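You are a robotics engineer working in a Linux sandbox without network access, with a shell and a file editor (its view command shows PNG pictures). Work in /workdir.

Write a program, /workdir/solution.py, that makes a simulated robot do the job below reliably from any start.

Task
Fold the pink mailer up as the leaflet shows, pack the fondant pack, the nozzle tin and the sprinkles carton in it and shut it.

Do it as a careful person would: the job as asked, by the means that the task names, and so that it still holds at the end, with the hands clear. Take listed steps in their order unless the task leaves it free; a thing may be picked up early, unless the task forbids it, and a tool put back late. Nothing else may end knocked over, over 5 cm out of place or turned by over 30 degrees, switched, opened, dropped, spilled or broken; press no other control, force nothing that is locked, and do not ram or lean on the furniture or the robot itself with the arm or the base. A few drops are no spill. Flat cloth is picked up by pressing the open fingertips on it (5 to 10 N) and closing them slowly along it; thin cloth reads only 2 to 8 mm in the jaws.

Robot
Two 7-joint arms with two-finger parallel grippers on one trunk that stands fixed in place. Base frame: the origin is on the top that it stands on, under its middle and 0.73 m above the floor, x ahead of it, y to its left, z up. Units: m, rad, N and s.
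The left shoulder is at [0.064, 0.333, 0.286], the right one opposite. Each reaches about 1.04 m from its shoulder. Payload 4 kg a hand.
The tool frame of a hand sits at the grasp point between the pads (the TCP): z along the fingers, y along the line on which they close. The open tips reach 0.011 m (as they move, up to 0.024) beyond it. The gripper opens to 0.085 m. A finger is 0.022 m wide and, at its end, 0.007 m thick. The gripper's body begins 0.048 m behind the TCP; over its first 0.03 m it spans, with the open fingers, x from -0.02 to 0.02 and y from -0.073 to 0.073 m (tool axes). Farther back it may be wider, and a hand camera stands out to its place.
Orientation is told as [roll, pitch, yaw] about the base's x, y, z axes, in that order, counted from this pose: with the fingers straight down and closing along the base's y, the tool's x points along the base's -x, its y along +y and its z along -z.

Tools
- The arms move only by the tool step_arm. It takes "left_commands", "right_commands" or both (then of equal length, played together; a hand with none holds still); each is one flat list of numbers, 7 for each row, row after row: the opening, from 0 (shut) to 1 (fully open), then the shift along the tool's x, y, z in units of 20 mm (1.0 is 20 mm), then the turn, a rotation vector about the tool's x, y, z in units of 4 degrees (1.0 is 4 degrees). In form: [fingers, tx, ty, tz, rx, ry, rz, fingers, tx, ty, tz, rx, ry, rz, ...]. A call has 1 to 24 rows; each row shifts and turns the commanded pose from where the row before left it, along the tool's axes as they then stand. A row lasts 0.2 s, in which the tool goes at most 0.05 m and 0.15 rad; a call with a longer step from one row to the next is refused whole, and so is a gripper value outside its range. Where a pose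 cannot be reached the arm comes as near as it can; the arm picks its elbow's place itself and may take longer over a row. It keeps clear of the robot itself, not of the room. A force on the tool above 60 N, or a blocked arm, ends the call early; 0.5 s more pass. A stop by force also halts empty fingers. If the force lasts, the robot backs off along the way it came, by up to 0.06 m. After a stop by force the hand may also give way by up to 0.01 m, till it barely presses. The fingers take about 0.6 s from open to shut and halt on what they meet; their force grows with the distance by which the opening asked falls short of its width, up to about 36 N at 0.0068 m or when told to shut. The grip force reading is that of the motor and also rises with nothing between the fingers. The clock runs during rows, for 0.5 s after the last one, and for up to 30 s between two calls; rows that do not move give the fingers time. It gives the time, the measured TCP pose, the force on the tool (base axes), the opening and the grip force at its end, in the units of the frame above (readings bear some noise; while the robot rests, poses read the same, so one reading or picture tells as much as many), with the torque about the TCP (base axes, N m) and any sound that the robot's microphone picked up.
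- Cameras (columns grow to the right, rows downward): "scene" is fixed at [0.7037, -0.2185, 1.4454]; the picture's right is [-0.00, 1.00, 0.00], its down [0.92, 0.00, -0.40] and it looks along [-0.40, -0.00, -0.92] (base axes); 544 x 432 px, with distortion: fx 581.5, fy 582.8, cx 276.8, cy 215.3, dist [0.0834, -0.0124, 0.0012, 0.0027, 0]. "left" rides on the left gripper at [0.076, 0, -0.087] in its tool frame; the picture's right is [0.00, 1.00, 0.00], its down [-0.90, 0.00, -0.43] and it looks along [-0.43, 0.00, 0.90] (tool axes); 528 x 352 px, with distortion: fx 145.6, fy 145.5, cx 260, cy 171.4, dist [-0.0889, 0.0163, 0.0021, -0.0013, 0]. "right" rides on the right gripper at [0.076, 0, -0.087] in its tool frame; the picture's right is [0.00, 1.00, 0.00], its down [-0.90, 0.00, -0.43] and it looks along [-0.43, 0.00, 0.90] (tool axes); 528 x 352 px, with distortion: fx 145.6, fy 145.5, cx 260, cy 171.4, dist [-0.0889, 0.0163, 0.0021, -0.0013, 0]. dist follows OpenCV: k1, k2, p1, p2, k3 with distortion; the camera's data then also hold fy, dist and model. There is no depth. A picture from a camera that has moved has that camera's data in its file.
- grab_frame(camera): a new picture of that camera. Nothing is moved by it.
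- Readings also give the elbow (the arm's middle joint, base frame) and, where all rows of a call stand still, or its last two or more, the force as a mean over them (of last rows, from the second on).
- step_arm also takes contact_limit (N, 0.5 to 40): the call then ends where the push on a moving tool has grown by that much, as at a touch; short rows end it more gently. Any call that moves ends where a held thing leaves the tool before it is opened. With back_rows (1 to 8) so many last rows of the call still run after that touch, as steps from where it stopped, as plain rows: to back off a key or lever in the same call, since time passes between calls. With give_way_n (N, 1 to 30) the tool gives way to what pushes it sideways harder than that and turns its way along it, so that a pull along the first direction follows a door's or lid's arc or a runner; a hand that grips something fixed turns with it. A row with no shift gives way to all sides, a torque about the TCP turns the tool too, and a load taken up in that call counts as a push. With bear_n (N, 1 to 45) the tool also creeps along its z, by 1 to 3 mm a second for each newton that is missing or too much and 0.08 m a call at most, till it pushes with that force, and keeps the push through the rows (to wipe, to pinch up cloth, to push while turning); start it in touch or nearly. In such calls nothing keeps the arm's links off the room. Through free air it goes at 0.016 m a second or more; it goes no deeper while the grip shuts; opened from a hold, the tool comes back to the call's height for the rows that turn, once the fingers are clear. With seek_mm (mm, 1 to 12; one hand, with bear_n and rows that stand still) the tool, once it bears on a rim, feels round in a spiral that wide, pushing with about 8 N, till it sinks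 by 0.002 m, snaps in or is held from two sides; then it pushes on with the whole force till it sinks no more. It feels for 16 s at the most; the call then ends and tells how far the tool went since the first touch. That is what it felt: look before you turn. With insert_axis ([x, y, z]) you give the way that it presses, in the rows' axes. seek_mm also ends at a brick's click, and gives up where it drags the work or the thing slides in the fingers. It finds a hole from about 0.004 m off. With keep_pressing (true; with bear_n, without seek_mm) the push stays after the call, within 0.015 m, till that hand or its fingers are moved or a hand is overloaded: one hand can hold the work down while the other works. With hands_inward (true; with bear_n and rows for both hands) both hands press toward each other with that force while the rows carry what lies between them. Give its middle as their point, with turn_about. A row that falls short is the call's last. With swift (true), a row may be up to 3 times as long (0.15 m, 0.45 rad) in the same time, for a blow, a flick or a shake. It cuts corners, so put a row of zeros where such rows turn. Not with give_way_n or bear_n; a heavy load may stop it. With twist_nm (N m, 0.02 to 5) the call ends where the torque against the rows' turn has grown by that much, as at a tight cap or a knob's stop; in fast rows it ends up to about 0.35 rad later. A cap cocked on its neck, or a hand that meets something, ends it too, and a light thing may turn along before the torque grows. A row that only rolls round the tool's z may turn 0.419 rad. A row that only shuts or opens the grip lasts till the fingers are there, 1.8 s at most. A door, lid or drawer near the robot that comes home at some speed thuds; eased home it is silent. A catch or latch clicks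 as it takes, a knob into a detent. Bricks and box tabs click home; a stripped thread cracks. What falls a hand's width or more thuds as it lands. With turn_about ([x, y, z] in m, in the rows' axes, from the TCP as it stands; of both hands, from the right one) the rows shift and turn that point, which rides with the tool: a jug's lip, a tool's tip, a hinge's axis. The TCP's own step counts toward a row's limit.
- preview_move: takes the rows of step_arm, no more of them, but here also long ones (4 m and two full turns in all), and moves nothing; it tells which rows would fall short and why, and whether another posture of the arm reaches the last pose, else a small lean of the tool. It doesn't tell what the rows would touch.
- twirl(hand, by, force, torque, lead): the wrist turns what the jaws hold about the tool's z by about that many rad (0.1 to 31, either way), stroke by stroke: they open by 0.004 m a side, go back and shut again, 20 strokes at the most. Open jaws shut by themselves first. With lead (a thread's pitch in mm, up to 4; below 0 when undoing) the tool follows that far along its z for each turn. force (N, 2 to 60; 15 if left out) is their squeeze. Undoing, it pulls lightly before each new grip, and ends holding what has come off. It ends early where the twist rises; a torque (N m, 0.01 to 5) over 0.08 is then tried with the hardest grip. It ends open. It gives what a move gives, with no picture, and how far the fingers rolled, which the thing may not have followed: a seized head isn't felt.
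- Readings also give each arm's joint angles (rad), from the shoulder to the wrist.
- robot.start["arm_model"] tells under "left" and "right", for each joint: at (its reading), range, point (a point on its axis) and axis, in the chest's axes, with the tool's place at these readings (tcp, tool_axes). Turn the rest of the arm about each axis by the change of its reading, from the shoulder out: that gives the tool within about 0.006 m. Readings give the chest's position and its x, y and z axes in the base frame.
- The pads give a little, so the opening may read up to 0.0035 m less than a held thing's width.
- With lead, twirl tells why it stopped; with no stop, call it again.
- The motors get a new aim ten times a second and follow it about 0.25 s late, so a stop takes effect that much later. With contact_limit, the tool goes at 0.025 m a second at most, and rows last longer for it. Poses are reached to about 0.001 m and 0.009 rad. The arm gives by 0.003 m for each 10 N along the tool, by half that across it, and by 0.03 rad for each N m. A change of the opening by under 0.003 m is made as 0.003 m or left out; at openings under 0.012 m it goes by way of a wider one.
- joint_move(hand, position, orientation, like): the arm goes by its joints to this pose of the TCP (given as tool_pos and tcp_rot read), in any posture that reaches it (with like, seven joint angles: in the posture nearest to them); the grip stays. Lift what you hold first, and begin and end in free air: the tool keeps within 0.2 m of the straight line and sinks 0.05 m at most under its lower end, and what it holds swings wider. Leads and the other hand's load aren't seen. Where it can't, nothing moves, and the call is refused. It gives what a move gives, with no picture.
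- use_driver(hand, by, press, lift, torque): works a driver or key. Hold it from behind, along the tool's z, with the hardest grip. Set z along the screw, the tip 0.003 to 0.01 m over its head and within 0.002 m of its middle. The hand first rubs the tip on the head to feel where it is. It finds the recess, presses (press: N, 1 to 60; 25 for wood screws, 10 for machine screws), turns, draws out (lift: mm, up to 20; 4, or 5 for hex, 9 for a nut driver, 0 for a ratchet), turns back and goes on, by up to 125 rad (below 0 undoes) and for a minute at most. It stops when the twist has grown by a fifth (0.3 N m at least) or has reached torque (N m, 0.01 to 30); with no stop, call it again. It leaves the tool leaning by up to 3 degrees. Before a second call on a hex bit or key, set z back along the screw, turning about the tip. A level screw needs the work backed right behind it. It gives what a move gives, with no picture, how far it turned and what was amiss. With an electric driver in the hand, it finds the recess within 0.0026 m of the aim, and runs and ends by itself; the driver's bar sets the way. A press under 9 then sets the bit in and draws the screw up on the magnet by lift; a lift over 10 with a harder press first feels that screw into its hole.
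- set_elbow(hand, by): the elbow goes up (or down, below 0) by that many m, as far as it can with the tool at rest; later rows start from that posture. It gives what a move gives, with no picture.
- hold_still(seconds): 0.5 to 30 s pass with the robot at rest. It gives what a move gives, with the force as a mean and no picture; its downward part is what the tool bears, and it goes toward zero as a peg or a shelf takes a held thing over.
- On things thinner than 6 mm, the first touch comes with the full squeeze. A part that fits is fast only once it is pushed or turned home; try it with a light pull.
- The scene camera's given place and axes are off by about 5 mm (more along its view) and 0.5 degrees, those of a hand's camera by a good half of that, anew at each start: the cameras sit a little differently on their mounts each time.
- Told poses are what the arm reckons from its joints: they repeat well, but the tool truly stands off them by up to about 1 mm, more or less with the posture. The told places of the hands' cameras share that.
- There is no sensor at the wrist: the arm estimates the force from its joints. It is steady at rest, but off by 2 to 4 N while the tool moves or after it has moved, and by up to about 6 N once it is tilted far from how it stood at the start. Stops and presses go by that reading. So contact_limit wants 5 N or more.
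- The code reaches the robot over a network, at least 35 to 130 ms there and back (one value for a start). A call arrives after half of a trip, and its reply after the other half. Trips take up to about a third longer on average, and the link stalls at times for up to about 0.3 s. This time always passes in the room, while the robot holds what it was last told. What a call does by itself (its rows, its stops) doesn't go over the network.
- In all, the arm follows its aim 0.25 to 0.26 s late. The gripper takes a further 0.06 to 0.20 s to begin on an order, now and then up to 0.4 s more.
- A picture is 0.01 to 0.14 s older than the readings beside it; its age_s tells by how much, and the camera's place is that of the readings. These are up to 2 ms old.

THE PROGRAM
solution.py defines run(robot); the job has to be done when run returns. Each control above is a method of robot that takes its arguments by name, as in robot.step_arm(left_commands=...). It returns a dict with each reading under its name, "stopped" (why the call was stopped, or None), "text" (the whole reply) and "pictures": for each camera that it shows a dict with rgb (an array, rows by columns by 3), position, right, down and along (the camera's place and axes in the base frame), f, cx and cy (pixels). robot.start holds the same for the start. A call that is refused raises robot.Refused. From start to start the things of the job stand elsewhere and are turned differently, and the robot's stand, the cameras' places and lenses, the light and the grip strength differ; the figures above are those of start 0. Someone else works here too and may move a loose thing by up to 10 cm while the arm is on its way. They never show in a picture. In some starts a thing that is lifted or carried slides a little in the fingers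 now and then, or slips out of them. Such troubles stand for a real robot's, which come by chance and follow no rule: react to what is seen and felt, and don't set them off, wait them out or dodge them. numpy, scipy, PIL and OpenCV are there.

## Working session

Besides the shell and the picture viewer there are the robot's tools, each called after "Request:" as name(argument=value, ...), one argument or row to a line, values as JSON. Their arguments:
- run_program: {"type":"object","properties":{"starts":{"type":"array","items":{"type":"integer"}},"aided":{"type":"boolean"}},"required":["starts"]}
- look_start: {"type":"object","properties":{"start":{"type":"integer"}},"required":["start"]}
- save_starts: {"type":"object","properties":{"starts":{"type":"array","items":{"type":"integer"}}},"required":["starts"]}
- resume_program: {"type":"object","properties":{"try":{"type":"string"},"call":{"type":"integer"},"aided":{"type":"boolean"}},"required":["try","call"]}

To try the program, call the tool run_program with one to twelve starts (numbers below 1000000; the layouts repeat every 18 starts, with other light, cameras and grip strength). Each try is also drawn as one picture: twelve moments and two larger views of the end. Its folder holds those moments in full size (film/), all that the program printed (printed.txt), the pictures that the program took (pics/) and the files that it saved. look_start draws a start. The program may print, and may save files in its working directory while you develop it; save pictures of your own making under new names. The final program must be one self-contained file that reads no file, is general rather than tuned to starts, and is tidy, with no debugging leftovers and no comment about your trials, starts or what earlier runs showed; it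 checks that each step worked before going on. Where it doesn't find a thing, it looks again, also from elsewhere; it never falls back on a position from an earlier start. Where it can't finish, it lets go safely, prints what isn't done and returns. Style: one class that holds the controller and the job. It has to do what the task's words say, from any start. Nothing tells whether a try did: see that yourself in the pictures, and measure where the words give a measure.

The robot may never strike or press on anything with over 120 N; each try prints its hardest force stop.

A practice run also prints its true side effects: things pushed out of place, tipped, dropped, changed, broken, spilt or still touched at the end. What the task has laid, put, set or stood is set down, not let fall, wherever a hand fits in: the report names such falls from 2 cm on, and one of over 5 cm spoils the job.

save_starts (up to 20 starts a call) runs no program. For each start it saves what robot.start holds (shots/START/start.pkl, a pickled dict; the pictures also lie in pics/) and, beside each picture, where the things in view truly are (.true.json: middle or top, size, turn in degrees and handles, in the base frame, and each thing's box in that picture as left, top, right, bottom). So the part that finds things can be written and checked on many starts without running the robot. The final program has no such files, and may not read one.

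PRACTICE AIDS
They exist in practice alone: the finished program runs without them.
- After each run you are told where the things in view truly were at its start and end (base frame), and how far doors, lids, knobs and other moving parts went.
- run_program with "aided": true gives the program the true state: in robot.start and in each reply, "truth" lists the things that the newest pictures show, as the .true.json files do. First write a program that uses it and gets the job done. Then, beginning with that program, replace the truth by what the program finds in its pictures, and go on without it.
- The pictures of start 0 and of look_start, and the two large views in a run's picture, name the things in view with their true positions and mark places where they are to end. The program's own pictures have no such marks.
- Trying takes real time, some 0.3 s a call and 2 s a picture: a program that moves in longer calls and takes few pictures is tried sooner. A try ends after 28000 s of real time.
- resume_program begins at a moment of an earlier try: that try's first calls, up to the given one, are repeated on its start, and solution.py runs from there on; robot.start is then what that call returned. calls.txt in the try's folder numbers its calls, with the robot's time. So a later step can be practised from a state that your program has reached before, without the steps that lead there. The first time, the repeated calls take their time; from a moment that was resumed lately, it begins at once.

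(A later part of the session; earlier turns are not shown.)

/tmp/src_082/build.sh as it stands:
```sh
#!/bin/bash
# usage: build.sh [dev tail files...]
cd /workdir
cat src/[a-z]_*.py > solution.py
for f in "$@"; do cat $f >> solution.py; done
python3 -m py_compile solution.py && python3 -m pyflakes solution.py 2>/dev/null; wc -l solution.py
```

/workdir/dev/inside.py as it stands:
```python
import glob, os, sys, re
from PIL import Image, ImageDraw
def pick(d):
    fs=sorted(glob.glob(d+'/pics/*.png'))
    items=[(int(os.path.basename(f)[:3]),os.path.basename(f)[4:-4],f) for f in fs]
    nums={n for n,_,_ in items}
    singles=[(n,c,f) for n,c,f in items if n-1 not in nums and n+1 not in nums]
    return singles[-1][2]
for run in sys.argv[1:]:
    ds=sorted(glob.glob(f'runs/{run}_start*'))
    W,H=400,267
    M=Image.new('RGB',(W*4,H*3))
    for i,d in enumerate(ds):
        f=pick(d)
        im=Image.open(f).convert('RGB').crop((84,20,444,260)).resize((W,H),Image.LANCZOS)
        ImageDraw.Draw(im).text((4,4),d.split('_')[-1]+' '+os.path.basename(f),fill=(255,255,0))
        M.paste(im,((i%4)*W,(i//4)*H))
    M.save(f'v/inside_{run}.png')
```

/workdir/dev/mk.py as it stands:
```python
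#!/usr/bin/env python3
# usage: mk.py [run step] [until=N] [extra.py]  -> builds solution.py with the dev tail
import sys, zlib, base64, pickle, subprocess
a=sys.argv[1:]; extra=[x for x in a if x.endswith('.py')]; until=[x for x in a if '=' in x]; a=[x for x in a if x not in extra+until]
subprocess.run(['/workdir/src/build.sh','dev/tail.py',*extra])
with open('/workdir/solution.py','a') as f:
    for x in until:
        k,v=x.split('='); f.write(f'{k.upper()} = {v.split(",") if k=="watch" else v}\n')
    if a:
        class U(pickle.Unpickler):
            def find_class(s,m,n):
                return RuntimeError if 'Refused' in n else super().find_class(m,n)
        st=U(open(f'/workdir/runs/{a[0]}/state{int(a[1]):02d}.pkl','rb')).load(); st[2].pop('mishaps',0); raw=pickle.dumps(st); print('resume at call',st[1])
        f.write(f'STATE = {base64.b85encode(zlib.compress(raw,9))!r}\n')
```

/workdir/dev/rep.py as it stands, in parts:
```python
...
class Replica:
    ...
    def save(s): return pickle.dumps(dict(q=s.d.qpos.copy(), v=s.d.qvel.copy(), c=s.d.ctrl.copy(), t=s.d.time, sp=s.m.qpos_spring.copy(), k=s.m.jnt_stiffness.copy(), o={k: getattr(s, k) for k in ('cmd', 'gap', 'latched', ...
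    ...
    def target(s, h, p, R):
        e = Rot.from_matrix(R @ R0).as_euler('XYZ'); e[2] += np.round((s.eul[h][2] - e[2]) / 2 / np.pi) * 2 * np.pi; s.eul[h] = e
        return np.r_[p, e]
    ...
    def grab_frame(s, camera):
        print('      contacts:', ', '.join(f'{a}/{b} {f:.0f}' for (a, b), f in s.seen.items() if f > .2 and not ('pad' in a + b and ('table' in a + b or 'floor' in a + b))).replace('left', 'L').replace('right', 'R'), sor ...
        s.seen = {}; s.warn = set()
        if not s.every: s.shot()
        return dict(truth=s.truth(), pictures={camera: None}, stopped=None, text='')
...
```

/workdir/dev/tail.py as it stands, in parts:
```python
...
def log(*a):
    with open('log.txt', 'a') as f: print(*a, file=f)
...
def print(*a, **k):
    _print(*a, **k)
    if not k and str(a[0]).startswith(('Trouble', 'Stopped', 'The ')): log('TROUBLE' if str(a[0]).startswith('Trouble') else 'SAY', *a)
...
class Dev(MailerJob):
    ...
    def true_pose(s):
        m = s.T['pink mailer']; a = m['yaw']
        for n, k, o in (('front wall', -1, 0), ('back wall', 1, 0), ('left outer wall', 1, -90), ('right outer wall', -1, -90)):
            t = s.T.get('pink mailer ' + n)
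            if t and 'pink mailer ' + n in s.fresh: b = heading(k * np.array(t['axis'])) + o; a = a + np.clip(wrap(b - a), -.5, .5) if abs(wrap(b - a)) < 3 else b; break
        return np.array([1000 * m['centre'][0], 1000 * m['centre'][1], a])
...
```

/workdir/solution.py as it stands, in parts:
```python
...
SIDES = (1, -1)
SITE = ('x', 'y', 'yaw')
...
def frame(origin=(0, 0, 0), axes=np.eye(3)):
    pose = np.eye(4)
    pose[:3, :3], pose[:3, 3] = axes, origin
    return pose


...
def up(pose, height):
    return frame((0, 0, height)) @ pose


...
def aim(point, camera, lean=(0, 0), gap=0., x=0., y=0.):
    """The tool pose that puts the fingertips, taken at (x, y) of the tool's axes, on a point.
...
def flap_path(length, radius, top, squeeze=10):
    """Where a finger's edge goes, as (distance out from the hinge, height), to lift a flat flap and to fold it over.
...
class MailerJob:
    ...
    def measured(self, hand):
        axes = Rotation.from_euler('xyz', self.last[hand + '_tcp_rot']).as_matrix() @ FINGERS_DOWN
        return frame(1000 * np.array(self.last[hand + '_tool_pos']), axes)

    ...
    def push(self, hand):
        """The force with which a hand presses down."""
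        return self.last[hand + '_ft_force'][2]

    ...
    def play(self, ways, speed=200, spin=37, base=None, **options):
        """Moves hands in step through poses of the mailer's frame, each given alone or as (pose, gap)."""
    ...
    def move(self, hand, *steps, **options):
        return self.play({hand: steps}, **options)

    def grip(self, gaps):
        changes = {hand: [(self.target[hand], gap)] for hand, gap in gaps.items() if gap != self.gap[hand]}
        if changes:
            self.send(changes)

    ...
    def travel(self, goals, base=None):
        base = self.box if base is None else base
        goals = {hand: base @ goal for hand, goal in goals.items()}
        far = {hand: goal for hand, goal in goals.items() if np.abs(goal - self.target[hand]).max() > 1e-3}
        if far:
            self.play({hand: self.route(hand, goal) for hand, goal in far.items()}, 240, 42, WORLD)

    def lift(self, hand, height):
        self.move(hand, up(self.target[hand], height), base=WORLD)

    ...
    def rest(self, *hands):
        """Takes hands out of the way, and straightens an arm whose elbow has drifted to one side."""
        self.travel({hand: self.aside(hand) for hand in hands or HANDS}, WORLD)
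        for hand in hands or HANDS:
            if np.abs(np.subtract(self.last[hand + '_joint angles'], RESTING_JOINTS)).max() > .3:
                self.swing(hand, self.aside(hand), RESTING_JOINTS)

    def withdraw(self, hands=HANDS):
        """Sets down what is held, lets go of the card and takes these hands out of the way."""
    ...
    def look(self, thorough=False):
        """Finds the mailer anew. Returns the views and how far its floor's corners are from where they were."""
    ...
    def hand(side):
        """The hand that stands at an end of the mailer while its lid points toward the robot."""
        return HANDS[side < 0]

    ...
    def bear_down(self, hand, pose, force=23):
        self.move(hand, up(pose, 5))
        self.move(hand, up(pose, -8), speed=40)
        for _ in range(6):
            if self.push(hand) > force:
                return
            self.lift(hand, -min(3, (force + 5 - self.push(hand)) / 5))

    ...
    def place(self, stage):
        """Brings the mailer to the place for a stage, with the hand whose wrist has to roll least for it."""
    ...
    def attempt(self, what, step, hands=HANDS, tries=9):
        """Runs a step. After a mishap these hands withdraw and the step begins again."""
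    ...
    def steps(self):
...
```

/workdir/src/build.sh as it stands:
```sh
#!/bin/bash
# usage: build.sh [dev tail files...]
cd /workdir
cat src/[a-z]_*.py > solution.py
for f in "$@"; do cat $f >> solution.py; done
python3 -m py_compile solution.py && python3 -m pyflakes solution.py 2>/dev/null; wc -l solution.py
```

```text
start 167: the program ran to its end; ended at 817 s after 507 calls; force stops 0; side effects: none; picture: runs/091_start167/film.png
truly, at the start (base frame, m): pink mailer middle [0.169, 0.113, 0.002], turned -80.0 degrees; fondant pack middle [0.0, 0.55, 0.012], turned -140.0 degrees; pink mailer inside top [0.173, 0.113, 0.003], turned -80.0 degrees; nozzle tin middle [0.107, -0.192, 0.011], turned 125.0 degrees; sprinkles carton middle [0.282, -0.186, 0.013], turned 33.0 degrees; leaflet middle [0.482, 0.548, 0.133], turned -92.0 degrees; pink mailer right lid wing middle [0.357, 0.031, 0.002], turned to 0.0 degrees (shut 90.0, open 0.0); pink mailer lid middle [0.336, 0.143, 0.002], turned to -0.0 degrees (shut 90.0, open 0.0); pink mailer tuck flap middle [0.415, 0.157, 0.002], turned to -0.0 degrees (shut 90.0, open 0.0); pink mailer right back ear middle [0.274, 0.005, 0.002], turned to 0.0 degrees (shut 90.0, open 0.0); pink mailer back wall middle [0.253, 0.128, 0.002], turned to -0.0 degrees (shut 90.0, open 0.0); pink mailer left lid wing middle [0.316, 0.254, 0.002], turned to 0.0 degrees (shut 90.0, open 0.0); pink mailer right outer wall middle [0.192, -0.018, 0.002], turned to -0.0 degrees (shut 90.0, open 0.0); pink mailer right wall top middle [0.198, -0.05, 0.002], turned to 0.0 degrees (shut 90.0, open 0.0); pink mailer right inner wall middle [0.204, -0.081, 0.002], turned to 0.0 degrees (shut 90.0, open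 0.0); pink mailer left back ear middle [0.23, 0.25, 0.002], turned to 0.0 degrees (shut 90.0, open 0.0)
truly, at the end (base frame, m): pink mailer left wall top middle [0.17, -0.19, 0.059], turned to 91.4 degrees (shut 90.0, open 0.0); leaflet middle [0.482, 0.548, 0.133], turned -92.0 degrees; pink mailer left outer wall middle [0.17, -0.193, 0.031], turned to 89.5 degrees (shut 90.0, open 0.0); pink mailer left lid wing middle [0.17, -0.183, 0.037], turned to 88.2 degrees (shut 90.0, open 0.0); pink mailer left inner wall middle [0.17, -0.187, 0.031], turned to 88.5 degrees (shut 90.0, open 0.0); pink mailer front wall middle [0.227, -0.09, 0.03], turned to 89.4 degrees (shut 90.0, open 0.0); pink mailer lid middle [0.17, -0.09, 0.059], turned to 90.0 degrees (shut 90.0, open 0.0); pink mailer back wall middle [0.115, -0.089, 0.031], turned to 91.0 degrees (shut 90.0, open 0.0); pink mailer right wall top middle [0.171, 0.01, 0.059], turned to 91.1 degrees (shut 90.0, open 0.0); pink mailer right outer wall middle [0.171, 0.014, 0.031], turned to 89.6 degrees (shut 90.0, open 0.0); pink mailer right lid wing middle [0.171, 0.003, 0.037], turned to 88.1 degrees (shut 90.0, open 0.0)
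truly, parts that move: pink mailer right lid wing turns from 90 (shut) to 0 (open) degrees: 0 at the start, 0 to 94.4 on the way, 88.1 at the end; pink mailer lid turns from 90 (shut) to 0 (open) degrees: -0 at the start, -0.3 to 90 on the way, 90 at the end; pink mailer tuck flap turns from 90 (shut) to 0 (open) degrees: -0 at the start, -0 to 113.9 on the way, 89.6 at the end; pink mailer right back ear turns from 90 (shut) to 0 (open) degrees: 0 at the start, 0 to 150.9 on the way, 89.5 at the end; pink mailer back wall turns from 90 (shut) to 0 (open) degrees: -0 at the start, -0 to 91.3 on the way, 91 at the end; pink mailer left lid wing turns from 90 (shut) to 0 (open) degrees: 0 at the start, -0.3 to 93.7 on the way, 88.2 at the end; pink mailer right outer wall turns from 90 (shut) to 0 (open) degrees: -0 at the start, -0.1 to 90.5 on the way, 89.6 at the end; pink mailer right wall top turns from 90 (shut) to 0 (open) degrees: 0 at the start, 0 to 94 on the way, 91.1 at the end
The mailer is folded, packed and shut.

start 168: the program ran to its end; ended at 967 s after 580 calls; force stops 1, the hardest at 60 N; side effects: none; picture: runs/091_start168/film.png
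truly, at the start (base frame, m): pink mailer middle [0.184, 0.091, 0.002], turned -82.0 degrees; fondant pack middle [0.296, 0.324, 0.012], turned 84.0 degrees; pink mailer inside top [0.188, 0.091, 0.003], turned -82.0 degrees; nozzle tin middle [0.014, -0.106, 0.011], turned -70.0 degrees; sprinkles carton middle [0.142, -0.21, 0.013], turned 62.0 degrees; leaflet middle [0.507, 0.492, 0.133], turned -88.0 degrees; pink mailer right lid wing middle [0.368, 0.001, 0.002], turned to 0.0 degrees (shut 90.0, open 0.0); pink mailer right back ear middle [0.284, -0.022, 0.002], turned to 0.0 degrees (shut 90.0, open 0.0); pink mailer left lid wing middle [0.337, 0.226, 0.002], turned to 0.0 degrees (shut 90.0, open 0.0); pink mailer right inner wall middle [0.21, -0.104, 0.002], turned to 0.0 degrees (shut 90.0, open 0.0); pink mailer right wall top middle [0.206, -0.073, 0.002], turned to 0.0 degrees (shut 90.0, open 0.0); pink mailer right outer wall middle [0.202, -0.041, 0.002], turned to -0.0 degrees (shut 90.0, open 0.0); pink mailer lid middle [0.352, 0.114, 0.002], turned to -0.0 degrees (shut 90.0, open 0.0); pink mailer back wall middle [0.269, 0.102, 0.002], turned to -0.0 degrees (shut 90.0, open 0.0); pink mailer tuck flap middle [0.431, 0.124, 0.002], turned to -0.0 degrees (shut 90.0, open 0.0); pink mailer left back ear middle [0.25, 0.226, 0.002], turned to 0.0 degrees (shut 90.0, open 0.0)
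truly, at the end (base frame, m): leaflet middle [0.507, 0.492, 0.133], turned -88.0 degrees; pink mailer left wall top middle [0.171, -0.189, 0.059], turned to 91.9 degrees (shut 90.0, open 0.0); pink mailer left outer wall middle [0.171, -0.193, 0.031], turned to 89.6 degrees (shut 90.0, open 0.0); pink mailer left lid wing middle [0.171, -0.182, 0.037], turned to 87.7 degrees (shut 90.0, open 0.0); pink mailer left inner wall middle [0.171, -0.186, 0.031], turned to 88.6 degrees (shut 90.0, open 0.0); pink mailer front wall middle [0.228, -0.089, 0.03], turned to 89.5 degrees (shut 90.0, open 0.0); pink mailer lid middle [0.171, -0.089, 0.059], turned to 89.9 degrees (shut 90.0, open 0.0); pink mailer back wall middle [0.115, -0.089, 0.031], turned to 90.9 degrees (shut 90.0, open 0.0); pink mailer right wall top middle [0.172, 0.011, 0.06], turned to 89.5 degrees (shut 90.0, open 0.0); pink mailer right outer wall middle [0.172, 0.014, 0.031], turned to 89.6 degrees (shut 90.0, open 0.0); pink mailer right lid wing middle [0.171, 0.004, 0.037], turned to 87.7 degrees (shut 90.0, open 0.0)
truly, parts that move: pink mailer right lid wing turns from 90 (shut) to 0 (open) degrees: 0 at the start, -0.6 to 93.9 on the way, 87.7 at the end; pink mailer right back ear turns from 90 (shut) to 0 (open) degrees: 0 at the start, 0 to 149.1 on the way, 89.5 at the end; pink mailer left lid wing turns from 90 (shut) to 0 (open) degrees: 0 at the start, -0.1 to 94.1 on the way, 87.7 at the end; pink mailer right inner wall turns from 90 (shut) to 0 (open) degrees: 0 at the start, 0 to 154.4 on the way, 91 at the end; pink mailer right wall top turns from 90 (shut) to 0 (open) degrees: 0 at the start, 0 to 94.1 on the way, 89.5 at the end; pink mailer right outer wall turns from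 90 (shut) to 0 (open) degrees: -0 at the start, -0.1 to 90.5 on the way, 89.6 at the end; pink mailer lid turns from 90 (shut) to 0 (open) degrees: -0 at the start, -0.2 to 89.9 on the way, 89.9 at the end; pink mailer back wall turns from 90 (shut) to 0 (open) degrees: -0 at the start, -0.1 to 91.3 on the way, 90.9 at the end
Trouble while creasing the flaps of an end: stopped in row 4 (right hand): the force on the tool passed its limit at 60 N (the readings are from after the stop); the commanded pose is now the measured one.
The mailer is folded, packed and shut.

start 169: the program ran to its end; ended at 892 s after 576 calls; force stops 1, the hardest at 60 N; side effects: none; picture: runs/091_start169/film.png
truly, at the start (base frame, m): pink mailer middle [0.271, -0.071, 0.002], turned 90.0 degrees; fondant pack middle [0.239, -0.417, 0.012], turned -7.0 degrees; pink mailer inside top [0.267, -0.071, 0.003], turned 90.0 degrees; nozzle tin middle [0.232, 0.281, 0.011], turned 65.0 degrees; sprinkles carton middle [0.003, 0.222, 0.013], turned -18.0 degrees; pink mailer right front ear middle [0.354, 0.055, 0.002], turned to -0.0 degrees (shut 90.0, open 0.0); pink mailer left front ear middle [0.356, -0.195, 0.002], turned to -0.0 degrees (shut 90.0, open 0.0); pink mailer right wall top middle [0.27, 0.094, 0.002], turned to 0.0 degrees (shut 90.0, open 0.0); pink mailer right inner wall middle [0.269, 0.126, 0.002], turned to 0.0 degrees (shut 90.0, open 0.0); pink mailer right outer wall middle [0.27, 0.062, 0.002], turned to 0.0 degrees (shut 90.0, open 0.0); pink mailer front wall middle [0.356, -0.07, 0.002], turned to -0.0 degrees (shut 90.0, open 0.0); pink mailer left outer wall middle [0.272, -0.203, 0.002], turned to -0.0 degrees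 (shut 90.0, open 0.0); pink mailer left wall top middle [0.272, -0.236, 0.002], turned to 0.0 degrees (shut 90.0, open 0.0); pink mailer left inner wall middle [0.273, -0.267, 0.002], turned to 0.0 degrees (shut 90.0, open 0.0); pink mailer left back ear middle [0.188, -0.196, 0.002], turned to 0.0 degrees (shut 90.0, open 0.0); pink mailer right back ear middle [0.186, 0.053, 0.002], turned to 0.0 degrees (shut 90.0, open 0.0)
truly, at the end (base frame, m): pink mailer left wall top middle [0.169, -0.19, 0.059], turned to 92.2 degrees (shut 90.0, open 0.0); pink mailer left outer wall middle [0.169, -0.193, 0.031], turned to 89.6 degrees (shut 90.0, open 0.0); pink mailer left lid wing middle [0.169, -0.182, 0.037], turned to 88.1 degrees (shut 90.0, open 0.0); pink mailer left inner wall middle [0.169, -0.186, 0.031], turned to 87.8 degrees (shut 90.0, open 0.0); pink mailer front wall middle [0.227, -0.09, 0.03], turned to 89.3 degrees (shut 90.0, open 0.0); pink mailer tuck flap middle [0.224, -0.09, 0.032], turned to 89.7 degrees (shut 90.0, open 0.0); pink mailer lid middle [0.17, -0.09, 0.059], turned to 89.9 degrees (shut 90.0, open 0.0); pink mailer back wall middle [0.114, -0.089, 0.031], turned to 91.1 degrees (shut 90.0, open 0.0); pink mailer right wall top middle [0.172, 0.011, 0.059], turned to 91.5 degrees (shut 90.0, open 0.0); pink mailer right outer wall middle [0.172, 0.014, 0.031], turned to 89.6 degrees (shut 90.0, open 0.0); pink mailer right inner wall middle [0.172, 0.007, 0.031], turned to 88.5 degrees (shut 90.0, open 0.0); pink mailer right lid wing middle [0.172, 0.003, 0.037], turned to 88.1 degrees (shut 90.0, open 0.0)
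truly, parts that move: pink mailer right front ear turns from 90 (shut) to 0 (open) degrees: -0 at the start, -12.9 to 150.4 on the way, 89.5 at the end; pink mailer left front ear turns from 90 (shut) to 0 (open) degrees: -0 at the start, -0.7 to 152.3 on the way, 89.5 at the end; pink mailer right wall top turns from 90 (shut) to 0 (open) degrees: 0 at the start, 0 to 94 on the way, 91.5 at the end; pink mailer right inner wall turns from 90 (shut) to 0 (open) degrees: 0 at the start, 0 to 154.4 on the way, 88.5 at the end; pink mailer right outer wall turns from 90 (shut) to 0 (open) degrees: 0 at the start, -0.1 to 90.5 on the way, 89.6 at the end; pink mailer front wall turns from 90 (shut) to 0 (open) degrees: -0 at the start, -0 to 141 on the way, 89.3 at the end; pink mailer left outer wall turns from 90 (shut) to 0 (open) degrees: -0 at the start, -0.1 to 90.6 on the way, 89.6 at the end; pink mailer left wall top turns from 90 (shut) to 0 (open) degrees: 0 at the start, -0.1 to 94.9 on the way, 92.2 at the end
Trouble while moving the sprinkles carton aside: out of reach, approached as far as the arm can: row 14 (row 14: the arm would meet the robot's body; short by 0.02 m and 0.105 rad).
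Trouble while creasing the flaps of an end: stopped in row 3 (right hand): the force on the tool passed its limit at 60 N (the readings are from after the stop); the commanded pose is now the measured one.
Trouble while locking the first end: the fold back rests at 45 degrees.
The mailer is folded, packed and shut.

start 171: the program ran to its end; ended at 918 s after 581 calls; force stops 1, the hardest at 60 N; side effects: none; picture: runs/091_start171/film.png
truly, at the start (base frame, m): pink mailer middle [0.166, 0.118, 0.002], turned -104.0 degrees; fondant pack middle [0.042, 0.567, 0.012], turned 30.0 degrees; pink mailer inside top [0.17, 0.117, 0.003], turned -104.0 degrees; nozzle tin middle [0.009, -0.092, 0.011], turned -161.0 degrees; sprinkles carton middle [0.372, -0.106, 0.013], turned 168.0 degrees; pink mailer tuck flap middle [0.408, 0.057, 0.002], turned to -0.0 degrees (shut 90.0, open 0.0); pink mailer lid middle [0.331, 0.077, 0.002], turned to -0.0 degrees (shut 90.0, open 0.0); pink mailer right lid wing middle [0.304, -0.033, 0.002], turned to 0.0 degrees (shut 90.0, open 0.0); pink mailer back wall middle [0.249, 0.097, 0.002], turned to -0.0 degrees (shut 90.0, open 0.0); pink mailer left lid wing middle [0.359, 0.186, 0.002], turned to 0.0 degrees (shut 90.0, open 0.0); leaflet middle [0.535, 0.447, 0.133], turned -91.0 degrees; pink mailer right back ear middle [0.217, -0.023, 0.002], turned to 0.0 degrees (shut 90.0, open 0.0); pink mailer left back ear middle [0.279, 0.219, 0.002], turned to 0.0 degrees (shut 90.0, open 0.0); pink mailer right outer wall middle [0.134, -0.01, 0.002], turned to -0.0 degrees (shut 90.0, open 0.0); pink mailer left outer wall middle [0.199, 0.247, 0.002], turned to -0.0 degrees (shut 90.0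, open 0.0); pink mailer right wall top middle [0.126, -0.041, 0.002], turned to 0.0 degrees (shut 90.0, open 0.0)
truly, at the end (base frame, m): leaflet middle [0.535, 0.447, 0.133], turned -91.0 degrees; pink mailer left wall top middle [0.167, -0.192, 0.059], turned to 92.9 degrees (shut 90.0, open 0.0); pink mailer left outer wall middle [0.167, -0.195, 0.031], turned to 89.5 degrees (shut 90.0, open 0.0); pink mailer left lid wing middle [0.168, -0.184, 0.038], turned to 88.4 degrees (shut 90.0, open 0.0); pink mailer left inner wall middle [0.167, -0.188, 0.031], turned to 86.9 degrees (shut 90.0, open 0.0); pink mailer front wall middle [0.227, -0.093, 0.03], turned to 89.2 degrees (shut 90.0, open 0.0); pink mailer tuck flap middle [0.224, -0.093, 0.033], turned to 90.2 degrees (shut 90.0, open 0.0); pink mailer lid middle [0.17, -0.091, 0.059], turned to 89.4 degrees (shut 90.0, open 0.0); pink mailer back wall middle [0.115, -0.09, 0.031], turned to 91.2 degrees (shut 90.0, open 0.0); pink mailer right wall top middle [0.174, 0.009, 0.059], turned to 91.6 degrees (shut 90.0, open 0.0); pink mailer right outer wall middle [0.174, 0.012, 0.031], turned to 89.5 degrees (shut 90.0, open 0.0); pink mailer right inner wall middle [0.174, 0.005, 0.031], turned to 88.4 degrees (shut 90.0, open 0.0); pink mailer right lid wing middle [0.174, 0.001, 0.038], turned to 88.2 degrees (shut 90.0, open 0.0)
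truly, parts that move: pink mailer tuck flap turns from 90 (shut) to 0 (open) degrees: -0 at the start, -0.3 to 112.2 on the way, 90.2 at the end; pink mailer lid turns from 90 (shut) to 0 (open) degrees: -0 at the start, -0.3 to 89.4 on the way, 89.4 at the end; pink mailer right lid wing turns from 90 (shut) to 0 (open) degrees: 0 at the start, 0 to 93.5 on the way, 88.2 at the end; pink mailer back wall turns from 90 (shut) to 0 (open) degrees: -0 at the start, -0.1 to 91.3 on the way, 91.2 at the end; pink mailer left lid wing turns from 90 (shut) to 0 (open) degrees: 0 at the start, 0 to 94.6 on the way, 88.4 at the end; pink mailer right back ear turns from 90 (shut) to 0 (open) degrees: 0 at the start, 0 to 149.6 on the way, 89.5 at the end; pink mailer left back ear turns from 90 (shut) to 0 (open) degrees: 0 at the start, 0 to 149.8 on the way, 89.5 at the end; pink mailer right outer wall turns from 90 (shut) to 0 (open) degrees: -0 at the start, -0.1 to 90.6 on the way, 89.5 at the end
Trouble while folding the front wall: stopped in row 3 (right hand): the force on the tool passed its limit at 60 N (the readings are from after the stop); the commanded pose is now the measured one.
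Trouble while locking the first end: the fold back rests at 28 degrees.
The mailer is folded, packed and shut.

start 172: the program ran to its end; ended at 909 s after 567 calls; force stops 1, the hardest at 60 N; side effects: none; picture: runs/091_start172/film.png
truly, at the start (base frame, m): pink mailer middle [0.195, 0.157, 0.002], turned -79.0 degrees; fondant pack middle [0.107, 0.545, 0.012], turned -101.0 degrees; pink mailer inside top [0.199, 0.158, 0.003], turned -79.0 degrees; nozzle tin middle [0.13, -0.185, 0.011], turned -176.0 degrees; sprinkles carton middle [0.07, -0.095, 0.013], turned 60.0 degrees; pink mailer right lid wing middle [0.383, 0.079, 0.002], turned to 0.0 degrees (shut 90.0, open 0.0); pink mailer right back ear middle [0.301, 0.051, 0.002], turned to 0.0 degrees (shut 90.0, open 0.0); pink mailer right wall top middle [0.226, -0.005, 0.002], turned to 0.0 degrees (shut 90.0, open 0.0); leaflet middle [0.482, 0.603, 0.133], turned -96.0 degrees; pink mailer right inner wall middle [0.232, -0.036, 0.002], turned to 0.0 degrees (shut 90.0, open 0.0); pink mailer right outer wall middle [0.22, 0.027, 0.002], turned to -0.0 degrees (shut 90.0, open 0.0); pink mailer lid middle [0.361, 0.19, 0.002], turned to -0.0 degrees (shut 90.0, open 0.0); pink mailer back wall middle [0.279, 0.174, 0.002], turned to -0.0 degrees (shut 90.0, open 0.0); pink mailer tuck flap middle [0.44, 0.205, 0.002], turned to -0.0 degrees (shut 90.0, open 0.0); pink mailer right front ear middle [0.136, 0.019, 0.002], turned to -0.0 degrees (shut 90.0, open 0.0); pink mailer left lid wing middle [0.34, 0.301, 0.002], turned to 0.0 degrees (shut 90.0, open 0.0)
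truly, at the end (base frame, m): pink mailer left wall top middle [0.17, -0.192, 0.059], turned to 92.2 degrees (shut 90.0, open 0.0); pink mailer left outer wall middle [0.17, -0.195, 0.031], turned to 89.6 degrees (shut 90.0, open 0.0); pink mailer left lid wing middle [0.169, -0.184, 0.037], turned to 88.0 degrees (shut 90.0, open 0.0); pink mailer left inner wall middle [0.17, -0.189, 0.031], turned to 87.9 degrees (shut 90.0, open 0.0); pink mailer front wall middle [0.229, -0.093, 0.03], turned to 89.8 degrees (shut 90.0, open 0.0); leaflet middle [0.482, 0.603, 0.133], turned -96.0 degrees; pink mailer lid middle [0.172, -0.092, 0.058], turned to 91.1 degrees (shut 90.0, open 0.0); pink mailer back wall middle [0.116, -0.09, 0.031], turned to 90.5 degrees (shut 90.0, open 0.0); pink mailer right wall top middle [0.176, 0.008, 0.06], turned to 90.9 degrees (shut 90.0, open 0.0); pink mailer right outer wall middle [0.176, 0.012, 0.031], turned to 89.6 degrees (shut 90.0, open 0.0)
truly, parts that move: pink mailer right lid wing turns from 90 (shut) to 0 (open) degrees: 0 at the start, -0.8 to 93.7 on the way, 87.8 at the end; pink mailer right back ear turns from 90 (shut) to 0 (open) degrees: 0 at the start, 0 to 150 on the way, 89.5 at the end; pink mailer right wall top turns from 90 (shut) to 0 (open) degrees: 0 at the start, 0 to 94.1 on the way, 90.9 at the end; pink mailer right inner wall turns from 90 (shut) to 0 (open) degrees: 0 at the start, 0 to 154.4 on the way, 89.5 at the end; pink mailer right outer wall turns from 90 (shut) to 0 (open) degrees: -0 at the start, -0.1 to 90.5 on the way, 89.6 at the end; pink mailer lid turns from 90 (shut) to 0 (open) degrees: -0 at the start, -0.2 to 91.1 on the way, 91.1 at the end; pink mailer back wall turns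 from 90 (shut) to 0 (open) degrees: -0 at the start, -0.1 to 91.3 on the way, 90.5 at the end; pink mailer tuck flap turns from 90 (shut) to 0 (open) degrees: -0 at the start, -0 to 115.5 on the way, 88.5 at the end
Trouble while moving the nozzle tin aside: the nozzle tin is not where it was.
Trouble while creasing the flaps of an end: stopped in row 3 (right hand): the force on the tool passed its limit at 60 N (the readings are from after the stop); the commanded pose is now the measured one.
The mailer is folded, packed and shut.

start 185: the program ran to its end; ended at 921 s after 573 calls; force stops 1, the hardest at 60 N; side effects: none; picture: runs/091_start185/film.png
truly, at the start (base frame, m): pink mailer middle [0.169, 0.113, 0.002], turned -80.0 degrees; fondant pack middle [0.0, 0.55, 0.012], turned -140.0 degrees; pink mailer inside top [0.173, 0.113, 0.003], turned -80.0 degrees; nozzle tin middle [0.107, -0.192, 0.011], turned 125.0 degrees; sprinkles carton middle [0.282, -0.186, 0.013], turned 33.0 degrees; leaflet middle [0.482, 0.548, 0.133], turned -92.0 degrees; pink mailer right lid wing middle [0.357, 0.031, 0.002], turned to 0.0 degrees (shut 90.0, open 0.0); pink mailer lid middle [0.336, 0.143, 0.002], turned to -0.0 degrees (shut 90.0, open 0.0); pink mailer right back ear middle [0.274, 0.005, 0.002], turned to 0.0 degrees (shut 90.0, open 0.0); pink mailer tuck flap middle [0.415, 0.157, 0.002], turned to -0.0 degrees (shut 90.0, open 0.0); pink mailer back wall middle [0.253, 0.128, 0.002], turned to -0.0 degrees (shut 90.0, open 0.0); pink mailer right outer wall middle [0.192, -0.018, 0.002], turned to -0.0 degrees (shut 90.0, open 0.0); pink mailer right wall top middle [0.198, -0.05, 0.002], turned to 0.0 degrees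 (shut 90.0, open 0.0); pink mailer left lid wing middle [0.316, 0.254, 0.002], turned to 0.0 degrees (shut 90.0, open 0.0); pink mailer right inner wall middle [0.204, -0.081, 0.002], turned to 0.0 degrees (shut 90.0, open 0.0); pink mailer left back ear middle [0.23, 0.25, 0.002], turned to 0.0 degrees (shut 90.0, open 0.0)
truly, at the end (base frame, m): pink mailer left wall top middle [0.166, -0.191, 0.059], turned to 91.7 degrees (shut 90.0, open 0.0); leaflet middle [0.482, 0.548, 0.133], turned -92.0 degrees; pink mailer left outer wall middle [0.166, -0.194, 0.031], turned to 89.5 degrees (shut 90.0, open 0.0); pink mailer left lid wing middle [0.167, -0.183, 0.038], turned to 88.5 degrees (shut 90.0, open 0.0); pink mailer left inner wall middle [0.166, -0.187, 0.031], turned to 88.0 degrees (shut 90.0, open 0.0); pink mailer front wall middle [0.224, -0.091, 0.03], turned to 89.2 degrees (shut 90.0, open 0.0); pink mailer tuck flap middle [0.221, -0.091, 0.032], turned to 90.1 degrees (shut 90.0, open 0.0); pink mailer lid middle [0.167, -0.091, 0.059], turned to 89.5 degrees (shut 90.0, open 0.0); pink mailer back wall middle [0.111, -0.09, 0.031], turned to 91.2 degrees (shut 90.0, open 0.0); pink mailer right wall top middle [0.168, 0.009, 0.06], turned to 90.3 degrees (shut 90.0, open 0.0); pink mailer right outer wall middle [0.168, 0.013, 0.031], turned to 89.5 degrees (shut 90.0, open 0.0); pink mailer right lid wing middle [0.168, 0.002, 0.038], turned to 88.5 degrees (shut 90.0, open 0.0)
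truly, parts that move: pink mailer right lid wing turns from 90 (shut) to 0 (open) degrees: 0 at the start, -0.1 to 94.5 on the way, 88.5 at the end; pink mailer lid turns from 90 (shut) to 0 (open) degrees: -0 at the start, -0.3 to 89.5 on the way, 89.5 at the end; pink mailer right back ear turns from 90 (shut) to 0 (open) degrees: 0 at the start, 0 to 149.9 on the way, 89.5 at the end; pink mailer tuck flap turns from 90 (shut) to 0 (open) degrees: -0 at the start, -0 to 114.1 on the way, 90.1 at the end; pink mailer back wall turns from 90 (shut) to 0 (open) degrees: -0 at the start, -0 to 91.3 on the way, 91.2 at the end; pink mailer right outer wall turns from 90 (shut) to 0 (open) degrees: -0 at the start, -0.1 to 90.5 on the way, 89.5 at the end; pink mailer right wall top turns from 90 (shut) to 0 (open) degrees: 0 at the start, 0 to 94.1 on the way, 90.3 at the end; pink mailer left lid wing turns from 90 (shut) to 0 (open) degrees: 0 at the start, 0 to 93.5 on the way, 88.5 at the end
Trouble while moving the nozzle tin aside: stopped in row 6 (left hand): the held thing left the tool; the commanded pose is now the measured one.
Trouble while folding the front wall: stopped in row 3 (left hand): the force on the tool passed its limit at 60 N (the readings are from after the stop); the commanded pose is now the measured one.
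The mailer is folded, packed and shut.

start 186: the program ran to its end; ended at 824 s after 525 calls; force stops 0; side effects: none; picture: runs/091_start186/film.png
truly, at the start (base frame, m): pink mailer middle [0.184, 0.091, 0.002], turned -82.0 degrees; fondant pack middle [0.296, 0.324, 0.012], turned 84.0 degrees; pink mailer inside top [0.188, 0.091, 0.003], turned -82.0 degrees; nozzle tin middle [0.014, -0.106, 0.011], turned -70.0 degrees; sprinkles carton middle [0.142, -0.21, 0.013], turned 62.0 degrees; pink mailer right lid wing middle [0.368, 0.001, 0.002], turned to 0.0 degrees (shut 90.0, open 0.0); pink mailer right back ear middle [0.284, -0.022, 0.002], turned to 0.0 degrees (shut 90.0, open 0.0); pink mailer lid middle [0.352, 0.114, 0.002], turned to -0.0 degrees (shut 90.0, open 0.0); pink mailer tuck flap middle [0.431, 0.124, 0.002], turned to -0.0 degrees (shut 90.0, open 0.0); pink mailer back wall middle [0.269, 0.102, 0.002], turned to -0.0 degrees (shut 90.0, open 0.0); leaflet middle [0.507, 0.492, 0.133], turned -88.0 degrees; pink mailer right outer wall middle [0.202, -0.041, 0.002], turned to -0.0 degrees (shut 90.0, open 0.0); pink mailer right wall top middle [0.206, -0.073, 0.002], turned to 0.0 degrees (shut 90.0, open 0.0); pink mailer right inner wall middle [0.21, -0.104, 0.002], turned to 0.0 degrees (shut 90.0, open 0.0); pink mailer left lid wing middle [0.337, 0.226, 0.002], turned to 0.0 degrees (shut 90.0, open 0.0); pink mailer right front ear middle [0.117, -0.044, 0.002], turned to -0.0 degrees (shut 90.0, open 0.0)
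truly, at the end (base frame, m): leaflet middle [0.507, 0.492, 0.133], turned -88.0 degrees; pink mailer left wall top middle [0.163, -0.191, 0.059], turned to 91.6 degrees (shut 90.0, open 0.0); pink mailer left outer wall middle [0.163, -0.194, 0.031], turned to 89.5 degrees (shut 90.0, open 0.0); pink mailer left lid wing middle [0.163, -0.183, 0.037], turned to 88.5 degrees (shut 90.0, open 0.0); pink mailer left inner wall middle [0.163, -0.187, 0.031], turned to 88.0 degrees (shut 90.0, open 0.0); pink mailer front wall middle [0.221, -0.091, 0.03], turned to 89.1 degrees (shut 90.0, open 0.0); pink mailer lid middle [0.164, -0.09, 0.058], turned to 89.9 degrees (shut 90.0, open 0.0); pink mailer back wall middle [0.108, -0.09, 0.031], turned to 91.3 degrees (shut 90.0, open 0.0); pink mailer right wall top middle [0.165, 0.01, 0.06], turned to 90.8 degrees (shut 90.0, open 0.0); pink mailer right outer wall middle [0.165, 0.013, 0.031], turned to 89.5 degrees (shut 90.0, open 0.0); pink mailer right inner wall middle [0.165, 0.006, 0.031], turned to 88.9 degrees (shut 90.0, open 0.0); pink mailer right lid wing middle [0.165, 0.002, 0.037], turned to 88.4 degrees (shut 90.0, open 0.0)
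truly, parts that move: pink mailer right lid wing turns from 90 (shut) to 0 (open) degrees: 0 at the start, 0 to 94.1 on the way, 88.4 at the end; pink mailer right back ear turns from 90 (shut) to 0 (open) degrees: 0 at the start, 0 to 150.5 on the way, 89.5 at the end; pink mailer lid turns from 90 (shut) to 0 (open) degrees: -0 at the start, -0.3 to 89.9 on the way, 89.9 at the end; pink mailer tuck flap turns from 90 (shut) to 0 (open) degrees: -0 at the start, -0 to 112.9 on the way, 89.7 at the end; pink mailer back wall turns from 90 (shut) to 0 (open) degrees: -0 at the start, -0 to 91.3 on the way, 91.3 at the end; pink mailer right outer wall turns from 90 (shut) to 0 (open) degrees: -0 at the start, -0.1 to 90.6 on the way, 89.5 at the end; pink mailer right wall top turns from 90 (shut) to 0 (open) degrees: 0 at the start, 0 to 94.1 on the way, 90.8 at the end; pink mailer right inner wall turns from 90 (shut) to 0 (open) degrees: 0 at the start, 0 to 154.3 on the way, 88.9 at the end
The mailer is folded, packed and shut.

start 189: the program ran to its end; ended at 829 s after 514 calls; force stops 0; side effects: none; picture: runs/091_start189/film.png
truly, at the start (base frame, m): pink mailer middle [0.166, 0.118, 0.002], turned -104.0 degrees; fondant pack middle [0.042, 0.567, 0.012], turned 30.0 degrees; pink mailer inside top [0.17, 0.117, 0.003], turned -104.0 degrees; nozzle tin middle [0.009, -0.092, 0.011], turned -161.0 degrees; sprinkles carton middle [0.372, -0.106, 0.013], turned 168.0 degrees; leaflet middle [0.535, 0.447, 0.133], turned -91.0 degrees; pink mailer tuck flap middle [0.408, 0.057, 0.002], turned to -0.0 degrees (shut 90.0, open 0.0); pink mailer lid middle [0.331, 0.077, 0.002], turned to -0.0 degrees (shut 90.0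, open 0.0); pink mailer right lid wing middle [0.304, -0.033, 0.002], turned to 0.0 degrees (shut 90.0, open 0.0); pink mailer back wall middle [0.249, 0.097, 0.002], turned to -0.0 degrees (shut 90.0, open 0.0); pink mailer right back ear middle [0.217, -0.023, 0.002], turned to 0.0 degrees (shut 90.0, open 0.0); pink mailer left lid wing middle [0.359, 0.186, 0.002], turned to 0.0 degrees (shut 90.0, open 0.0); pink mailer left back ear middle [0.279, 0.219, 0.002], turned to 0.0 degrees (shut 90.0, open 0.0); pink mailer right outer wall middle [0.134, -0.01, 0.002], turned to -0.0 degrees (shut 90.0, open 0.0); pink mailer right wall top middle [0.126, -0.041, 0.002], turned to 0.0 degrees (shut 90.0, open 0.0); pink mailer left inner wall middle [0.214, 0.309, 0.002], turned to 0.0 degrees (shut 90.0, open 0.0)
truly, at the end (base frame, m): leaflet middle [0.535, 0.447, 0.133], turned -91.0 degrees; pink mailer left wall top middle [0.167, -0.192, 0.059], turned to 92.1 degrees (shut 90.0, open 0.0); pink mailer left outer wall middle [0.167, -0.196, 0.031], turned to 89.6 degrees (shut 90.0, open 0.0); pink mailer left lid wing middle [0.167, -0.185, 0.038], turned to 87.7 degrees (shut 90.0, open 0.0); pink mailer left inner wall middle [0.167, -0.189, 0.031], turned to 88.3 degrees (shut 90.0, open 0.0); pink mailer front wall middle [0.225, -0.093, 0.03], turned to 89.6 degrees (shut 90.0, open 0.0); pink mailer tuck flap middle [0.222, -0.093, 0.032], turned to 89.6 degrees (shut 90.0, open 0.0); pink mailer lid middle [0.168, -0.092, 0.059], turned to 90.0 degrees (shut 90.0, open 0.0); pink mailer back wall middle [0.112, -0.091, 0.031], turned to 90.7 degrees (shut 90.0, open 0.0); pink mailer right wall top middle [0.17, 0.008, 0.06], turned to 90.3 degrees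 (shut 90.0, open 0.0); pink mailer right outer wall middle [0.17, 0.011, 0.031], turned to 89.6 degrees (shut 90.0, open 0.0); pink mailer right inner wall middle [0.17, 0.005, 0.031], turned to 90.1 degrees (shut 90.0, open 0.0); pink mailer right lid wing middle [0.17, 0.001, 0.038], turned to 87.7 degrees (shut 90.0, open 0.0)
truly, parts that move: pink mailer tuck flap turns from 90 (shut) to 0 (open) degrees: -0 at the start, -0 to 112.8 on the way, 89.6 at the end; pink mailer lid turns from 90 (shut) to 0 (open) degrees: -0 at the start, -0.2 to 90 on the way, 90 at the end; pink mailer right lid wing turns from 90 (shut) to 0 (open) degrees: 0 at the start, -0.5 to 93.3 on the way, 87.7 at the end; pink mailer back wall turns from 90 (shut) to 0 (open) degrees: -0 at the start, -0.1 to 91.3 on the way, 90.7 at the end; pink mailer right back ear turns from 90 (shut) to 0 (open) degrees: 0 at the start, 0 to 150 on the way, 89.5 at the end; pink mailer left lid wing turns from 90 (shut) to 0 (open) degrees: 0 at the start, 0 to 94.1 on the way, 87.7 at the end; pink mailer left back ear turns from 90 (shut) to 0 (open) degrees: 0 at the start, 0 to 150 on the way, 89.5 at the end; pink mailer right outer wall turns from 90 (shut) to 0 (open) degrees: -0 at the start, -0.1 to 90.6 on the way, 89.6 at the end
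The mailer is folded, packed and shut.

start 190: the program ran to its end; ended at 959 s after 596 calls; force stops 2, the hardest at 60 N; side effects: none; picture: runs/091_start190/film.png
truly, at the start (base frame, m): pink mailer middle [0.195, 0.157, 0.002], turned -79.0 degrees; fondant pack middle [0.107, 0.545, 0.012], turned -101.0 degrees; pink mailer inside top [0.199, 0.158, 0.003], turned -79.0 degrees; nozzle tin middle [0.13, -0.185, 0.011], turned -176.0 degrees; sprinkles carton middle [0.07, -0.095, 0.013], turned 60.0 degrees; leaflet middle [0.482, 0.603, 0.133], turned -96.0 degrees; pink mailer right lid wing middle [0.383, 0.079, 0.002], turned to 0.0 degrees (shut 90.0, open 0.0); pink mailer right back ear middle [0.301, 0.051, 0.002], turned to 0.0 degrees (shut 90.0, open 0.0); pink mailer right wall top middle [0.226, -0.005, 0.002], turned to 0.0 degrees (shut 90.0, open 0.0); pink mailer right outer wall middle [0.22, 0.027, 0.002], turned to -0.0 degrees (shut 90.0, open 0.0); pink mailer lid middle [0.361, 0.19, 0.002], turned to -0.0 degrees (shut 90.0, open 0.0); pink mailer right inner wall middle [0.232, -0.036, 0.002], turned to 0.0 degrees (shut 90.0, open 0.0); pink mailer back wall middle [0.279, 0.174, 0.002], turned to -0.0 degrees (shut 90.0, open 0.0); pink mailer tuck flap middle [0.44, 0.205, 0.002], turned to -0.0 degrees (shut 90.0, open 0.0); pink mailer right front ear middle [0.136, 0.019, 0.002], turned to -0.0 degrees (shut 90.0, open 0.0); pink mailer left lid wing middle [0.34, 0.301, 0.002], turned to 0.0 degrees (shut 90.0, open 0.0)
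truly, at the end (base frame, m): pink mailer left wall top middle [0.165, -0.192, 0.06], turned to 91.0 degrees (shut 90.0, open 0.0); pink mailer left outer wall middle [0.165, -0.195, 0.031], turned to 89.6 degrees (shut 90.0, open 0.0); pink mailer left lid wing middle [0.165, -0.184, 0.038], turned to 87.7 degrees (shut 90.0, open 0.0); pink mailer left inner wall middle [0.165, -0.188, 0.031], turned to 89.5 degrees (shut 90.0, open 0.0); pink mailer front wall middle [0.223, -0.092, 0.03], turned to 89.1 degrees (shut 90.0, open 0.0); leaflet middle [0.482, 0.603, 0.133], turned -96.0 degrees; pink mailer lid middle [0.166, -0.091, 0.059], turned to 89.1 degrees (shut 90.0, open 0.0); pink mailer back wall middle [0.11, -0.091, 0.031], turned to 91.3 degrees (shut 90.0, open 0.0); pink mailer right wall top middle [0.167, 0.009, 0.06], turned to 90.6 degrees (shut 90.0, open 0.0); pink mailer right outer wall middle [0.167, 0.012, 0.031], turned to 89.6 degrees (shut 90.0, open 0.0); pink mailer right inner wall middle [0.167, 0.005, 0.031], turned to 89.9 degrees (shut 90.0, open 0.0); pink mailer right lid wing middle [0.167, 0.001, 0.038], turned to 87.7 degrees (shut 90.0, open 0.0)
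truly, parts that move: pink mailer right lid wing turns from 90 (shut) to 0 (open) degrees: 0 at the start, -0.9 to 93.5 on the way, 87.7 at the end; pink mailer right back ear turns from 90 (shut) to 0 (open) degrees: 0 at the start, 0 to 150.6 on the way, 89.5 at the end; pink mailer right wall top turns from 90 (shut) to 0 (open) degrees: 0 at the start, 0 to 94.1 on the way, 90.6 at the end; pink mailer right outer wall turns from 90 (shut) to 0 (open) degrees: -0 at the start, -0.1 to 90.7 on the way, 89.6 at the end; pink mailer lid turns from 90 (shut) to 0 (open) degrees: -0 at the start, -0.2 to 89.1 on the way, 89.1 at the end; pink mailer right inner wall turns from 90 (shut) to 0 (open) degrees: 0 at the start, 0 to 154.4 on the way, 89.9 at the end; pink mailer back wall turns from 90 (shut) to 0 (open) degrees: -0 at the start, -0.1 to 91.3 on the way, 91.3 at the end; pink mailer tuck flap turns from 90 (shut) to 0 (open) degrees: -0 at the start, -0 to 112.9 on the way, 90.5 at the end
Trouble while folding the front wall: stopped in row 6 (left hand): the force on the tool passed its limit at 60 N (the readings are from after the stop); the commanded pose is now the measured one.
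Trouble while creasing the flaps of an end: stopped in row 4 (right hand): the force on the tool passed its limit at 60 N (the readings are from after the stop); the commanded pose is now the measured one.
The mailer is folded, packed and shut.
```

```bash
cd /workdir; python dev/inside.py 091; python -c "
from PIL import Image
Image.open('v/inside_091.png').resize((1000,500)).save('v/inside_091s.png')"
cat > dev/x_hold.py <<'E'


VARIANTS = [(68, 8, 23, 12), (85, 8, 23, 12), (68, 8, 14, 12), (68, 8, 23, 8), (68, 16, 23, 12), (68, 8, 33, 12)]
def run(robot):
    j = Dev(robot); j.keep = False
    for st in j.steps()[:3]: j.attempt(*st)
    j.attempt('placing', lambda again: j.place('flat'))
    n = int(j.last['time'] * 10)
    for side in SIDES:
        holder, pusher = j.hand(-side), j.hand(side)
        def tip(u, z):
            return aim((side * u, 5, z), -90, (-side * np.interp(u, (165, 200), (0, 6)), 0), y=7 * side)
        def pose(gap, lean):
            return aim((-side * 45, 62, 3), 90 + 90 * side, (-side * lean, 0), gap, x=11)
        j.quiet = True
        try:
            j.rest(); j.look(); j.grip({holder: 68, pusher: 0}); j.travel({holder: up(pose(68, 8), 70), pusher: tip(232, 80)})
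            for i in range(24):
                v = (i + n) % len(VARIANTS); gap, lean, force, sq = VARIANTS[v]; out = f'CYCLE {v} side {side}'
                for t in j.robot.grab_frame(camera=pusher).get('truth') or []: j.T[t['name']] = t; j.fresh.add(t['name'])
                if 'pink mailer' in j.fresh: j.belief.update(zip(SITE, j.true_pose()))
                j.fresh = set()
                j.grip({holder: gap})
                try:
                    j.play({holder: [up(pose(gap, lean), 14)], pusher: [tip(234, 12)]})
                    j.bear_down(holder, pose(gap, lean), force); out += f' hold {j.push(holder):.0f}'
                    j.move(pusher, tip(232, 8))
                    j.move(pusher, tip(232, -1), tip(225 - sq, -1), speed=40); out += f" squeeze {abs(j.last[pusher + '_ft_force'][1]):.0f}"
                    path = [tip(165 + o, z) for o, z in flap_path(57, 45, 90, sq - 2)[0][:3]]
                    j.move(pusher, *path, path[-1], path[1], tip(225 - sq, 0)); out += f" after {abs(j.last[pusher + '_ft_force'][1]):.0f}"
                    if i == 0: log(j.last['text'])
                except RuntimeError as e:
                    out += ' STOP ' + str(e)[:70]
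                log(out, j.site)
                j.play({pusher: [frame((side * 22, 0, 0)) @ np.linalg.inv(j.box) @ j.target[pusher], tip(238, 40)], holder: [None, up(pose(gap, lean), 25)]}, 120)
                j.target[holder] = j.measured(holder)
            j.lift(holder, 60); j.lift(pusher, 60)
        except RuntimeError as e:
            log('ABORT', e); j.withdraw()
    j.rest()
E
python dev/mk.py dev/x_hold.py; python -c "import ast;ast.parse(open('solution.py').read())"
```

```text
1851 solution.py
```

View /workdir/v/inside_091s.png

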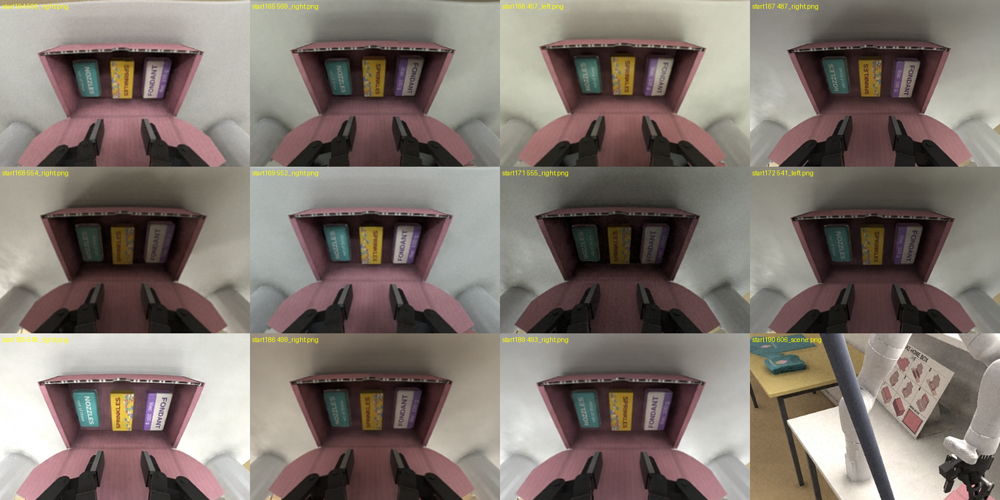

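```bash
cd /workdir; python - <<'E'
import glob, os
from PIL import Image
fs=sorted(glob.glob('runs/091_start190/pics/*.png'))
it=[(int(os.path.basename(f)[:3]),f) for f in fs]; nums={n for n,_ in it}
s=[f for n,f in it if n-1 not in nums and n+1 not in nums and 'scene' not in f]
print(s[-1]); Image.open(s[-1]).crop((84,20,444,260)).save('v/in190.png')
E
```

```text
runs/091_start190/pics/575_left.png
```

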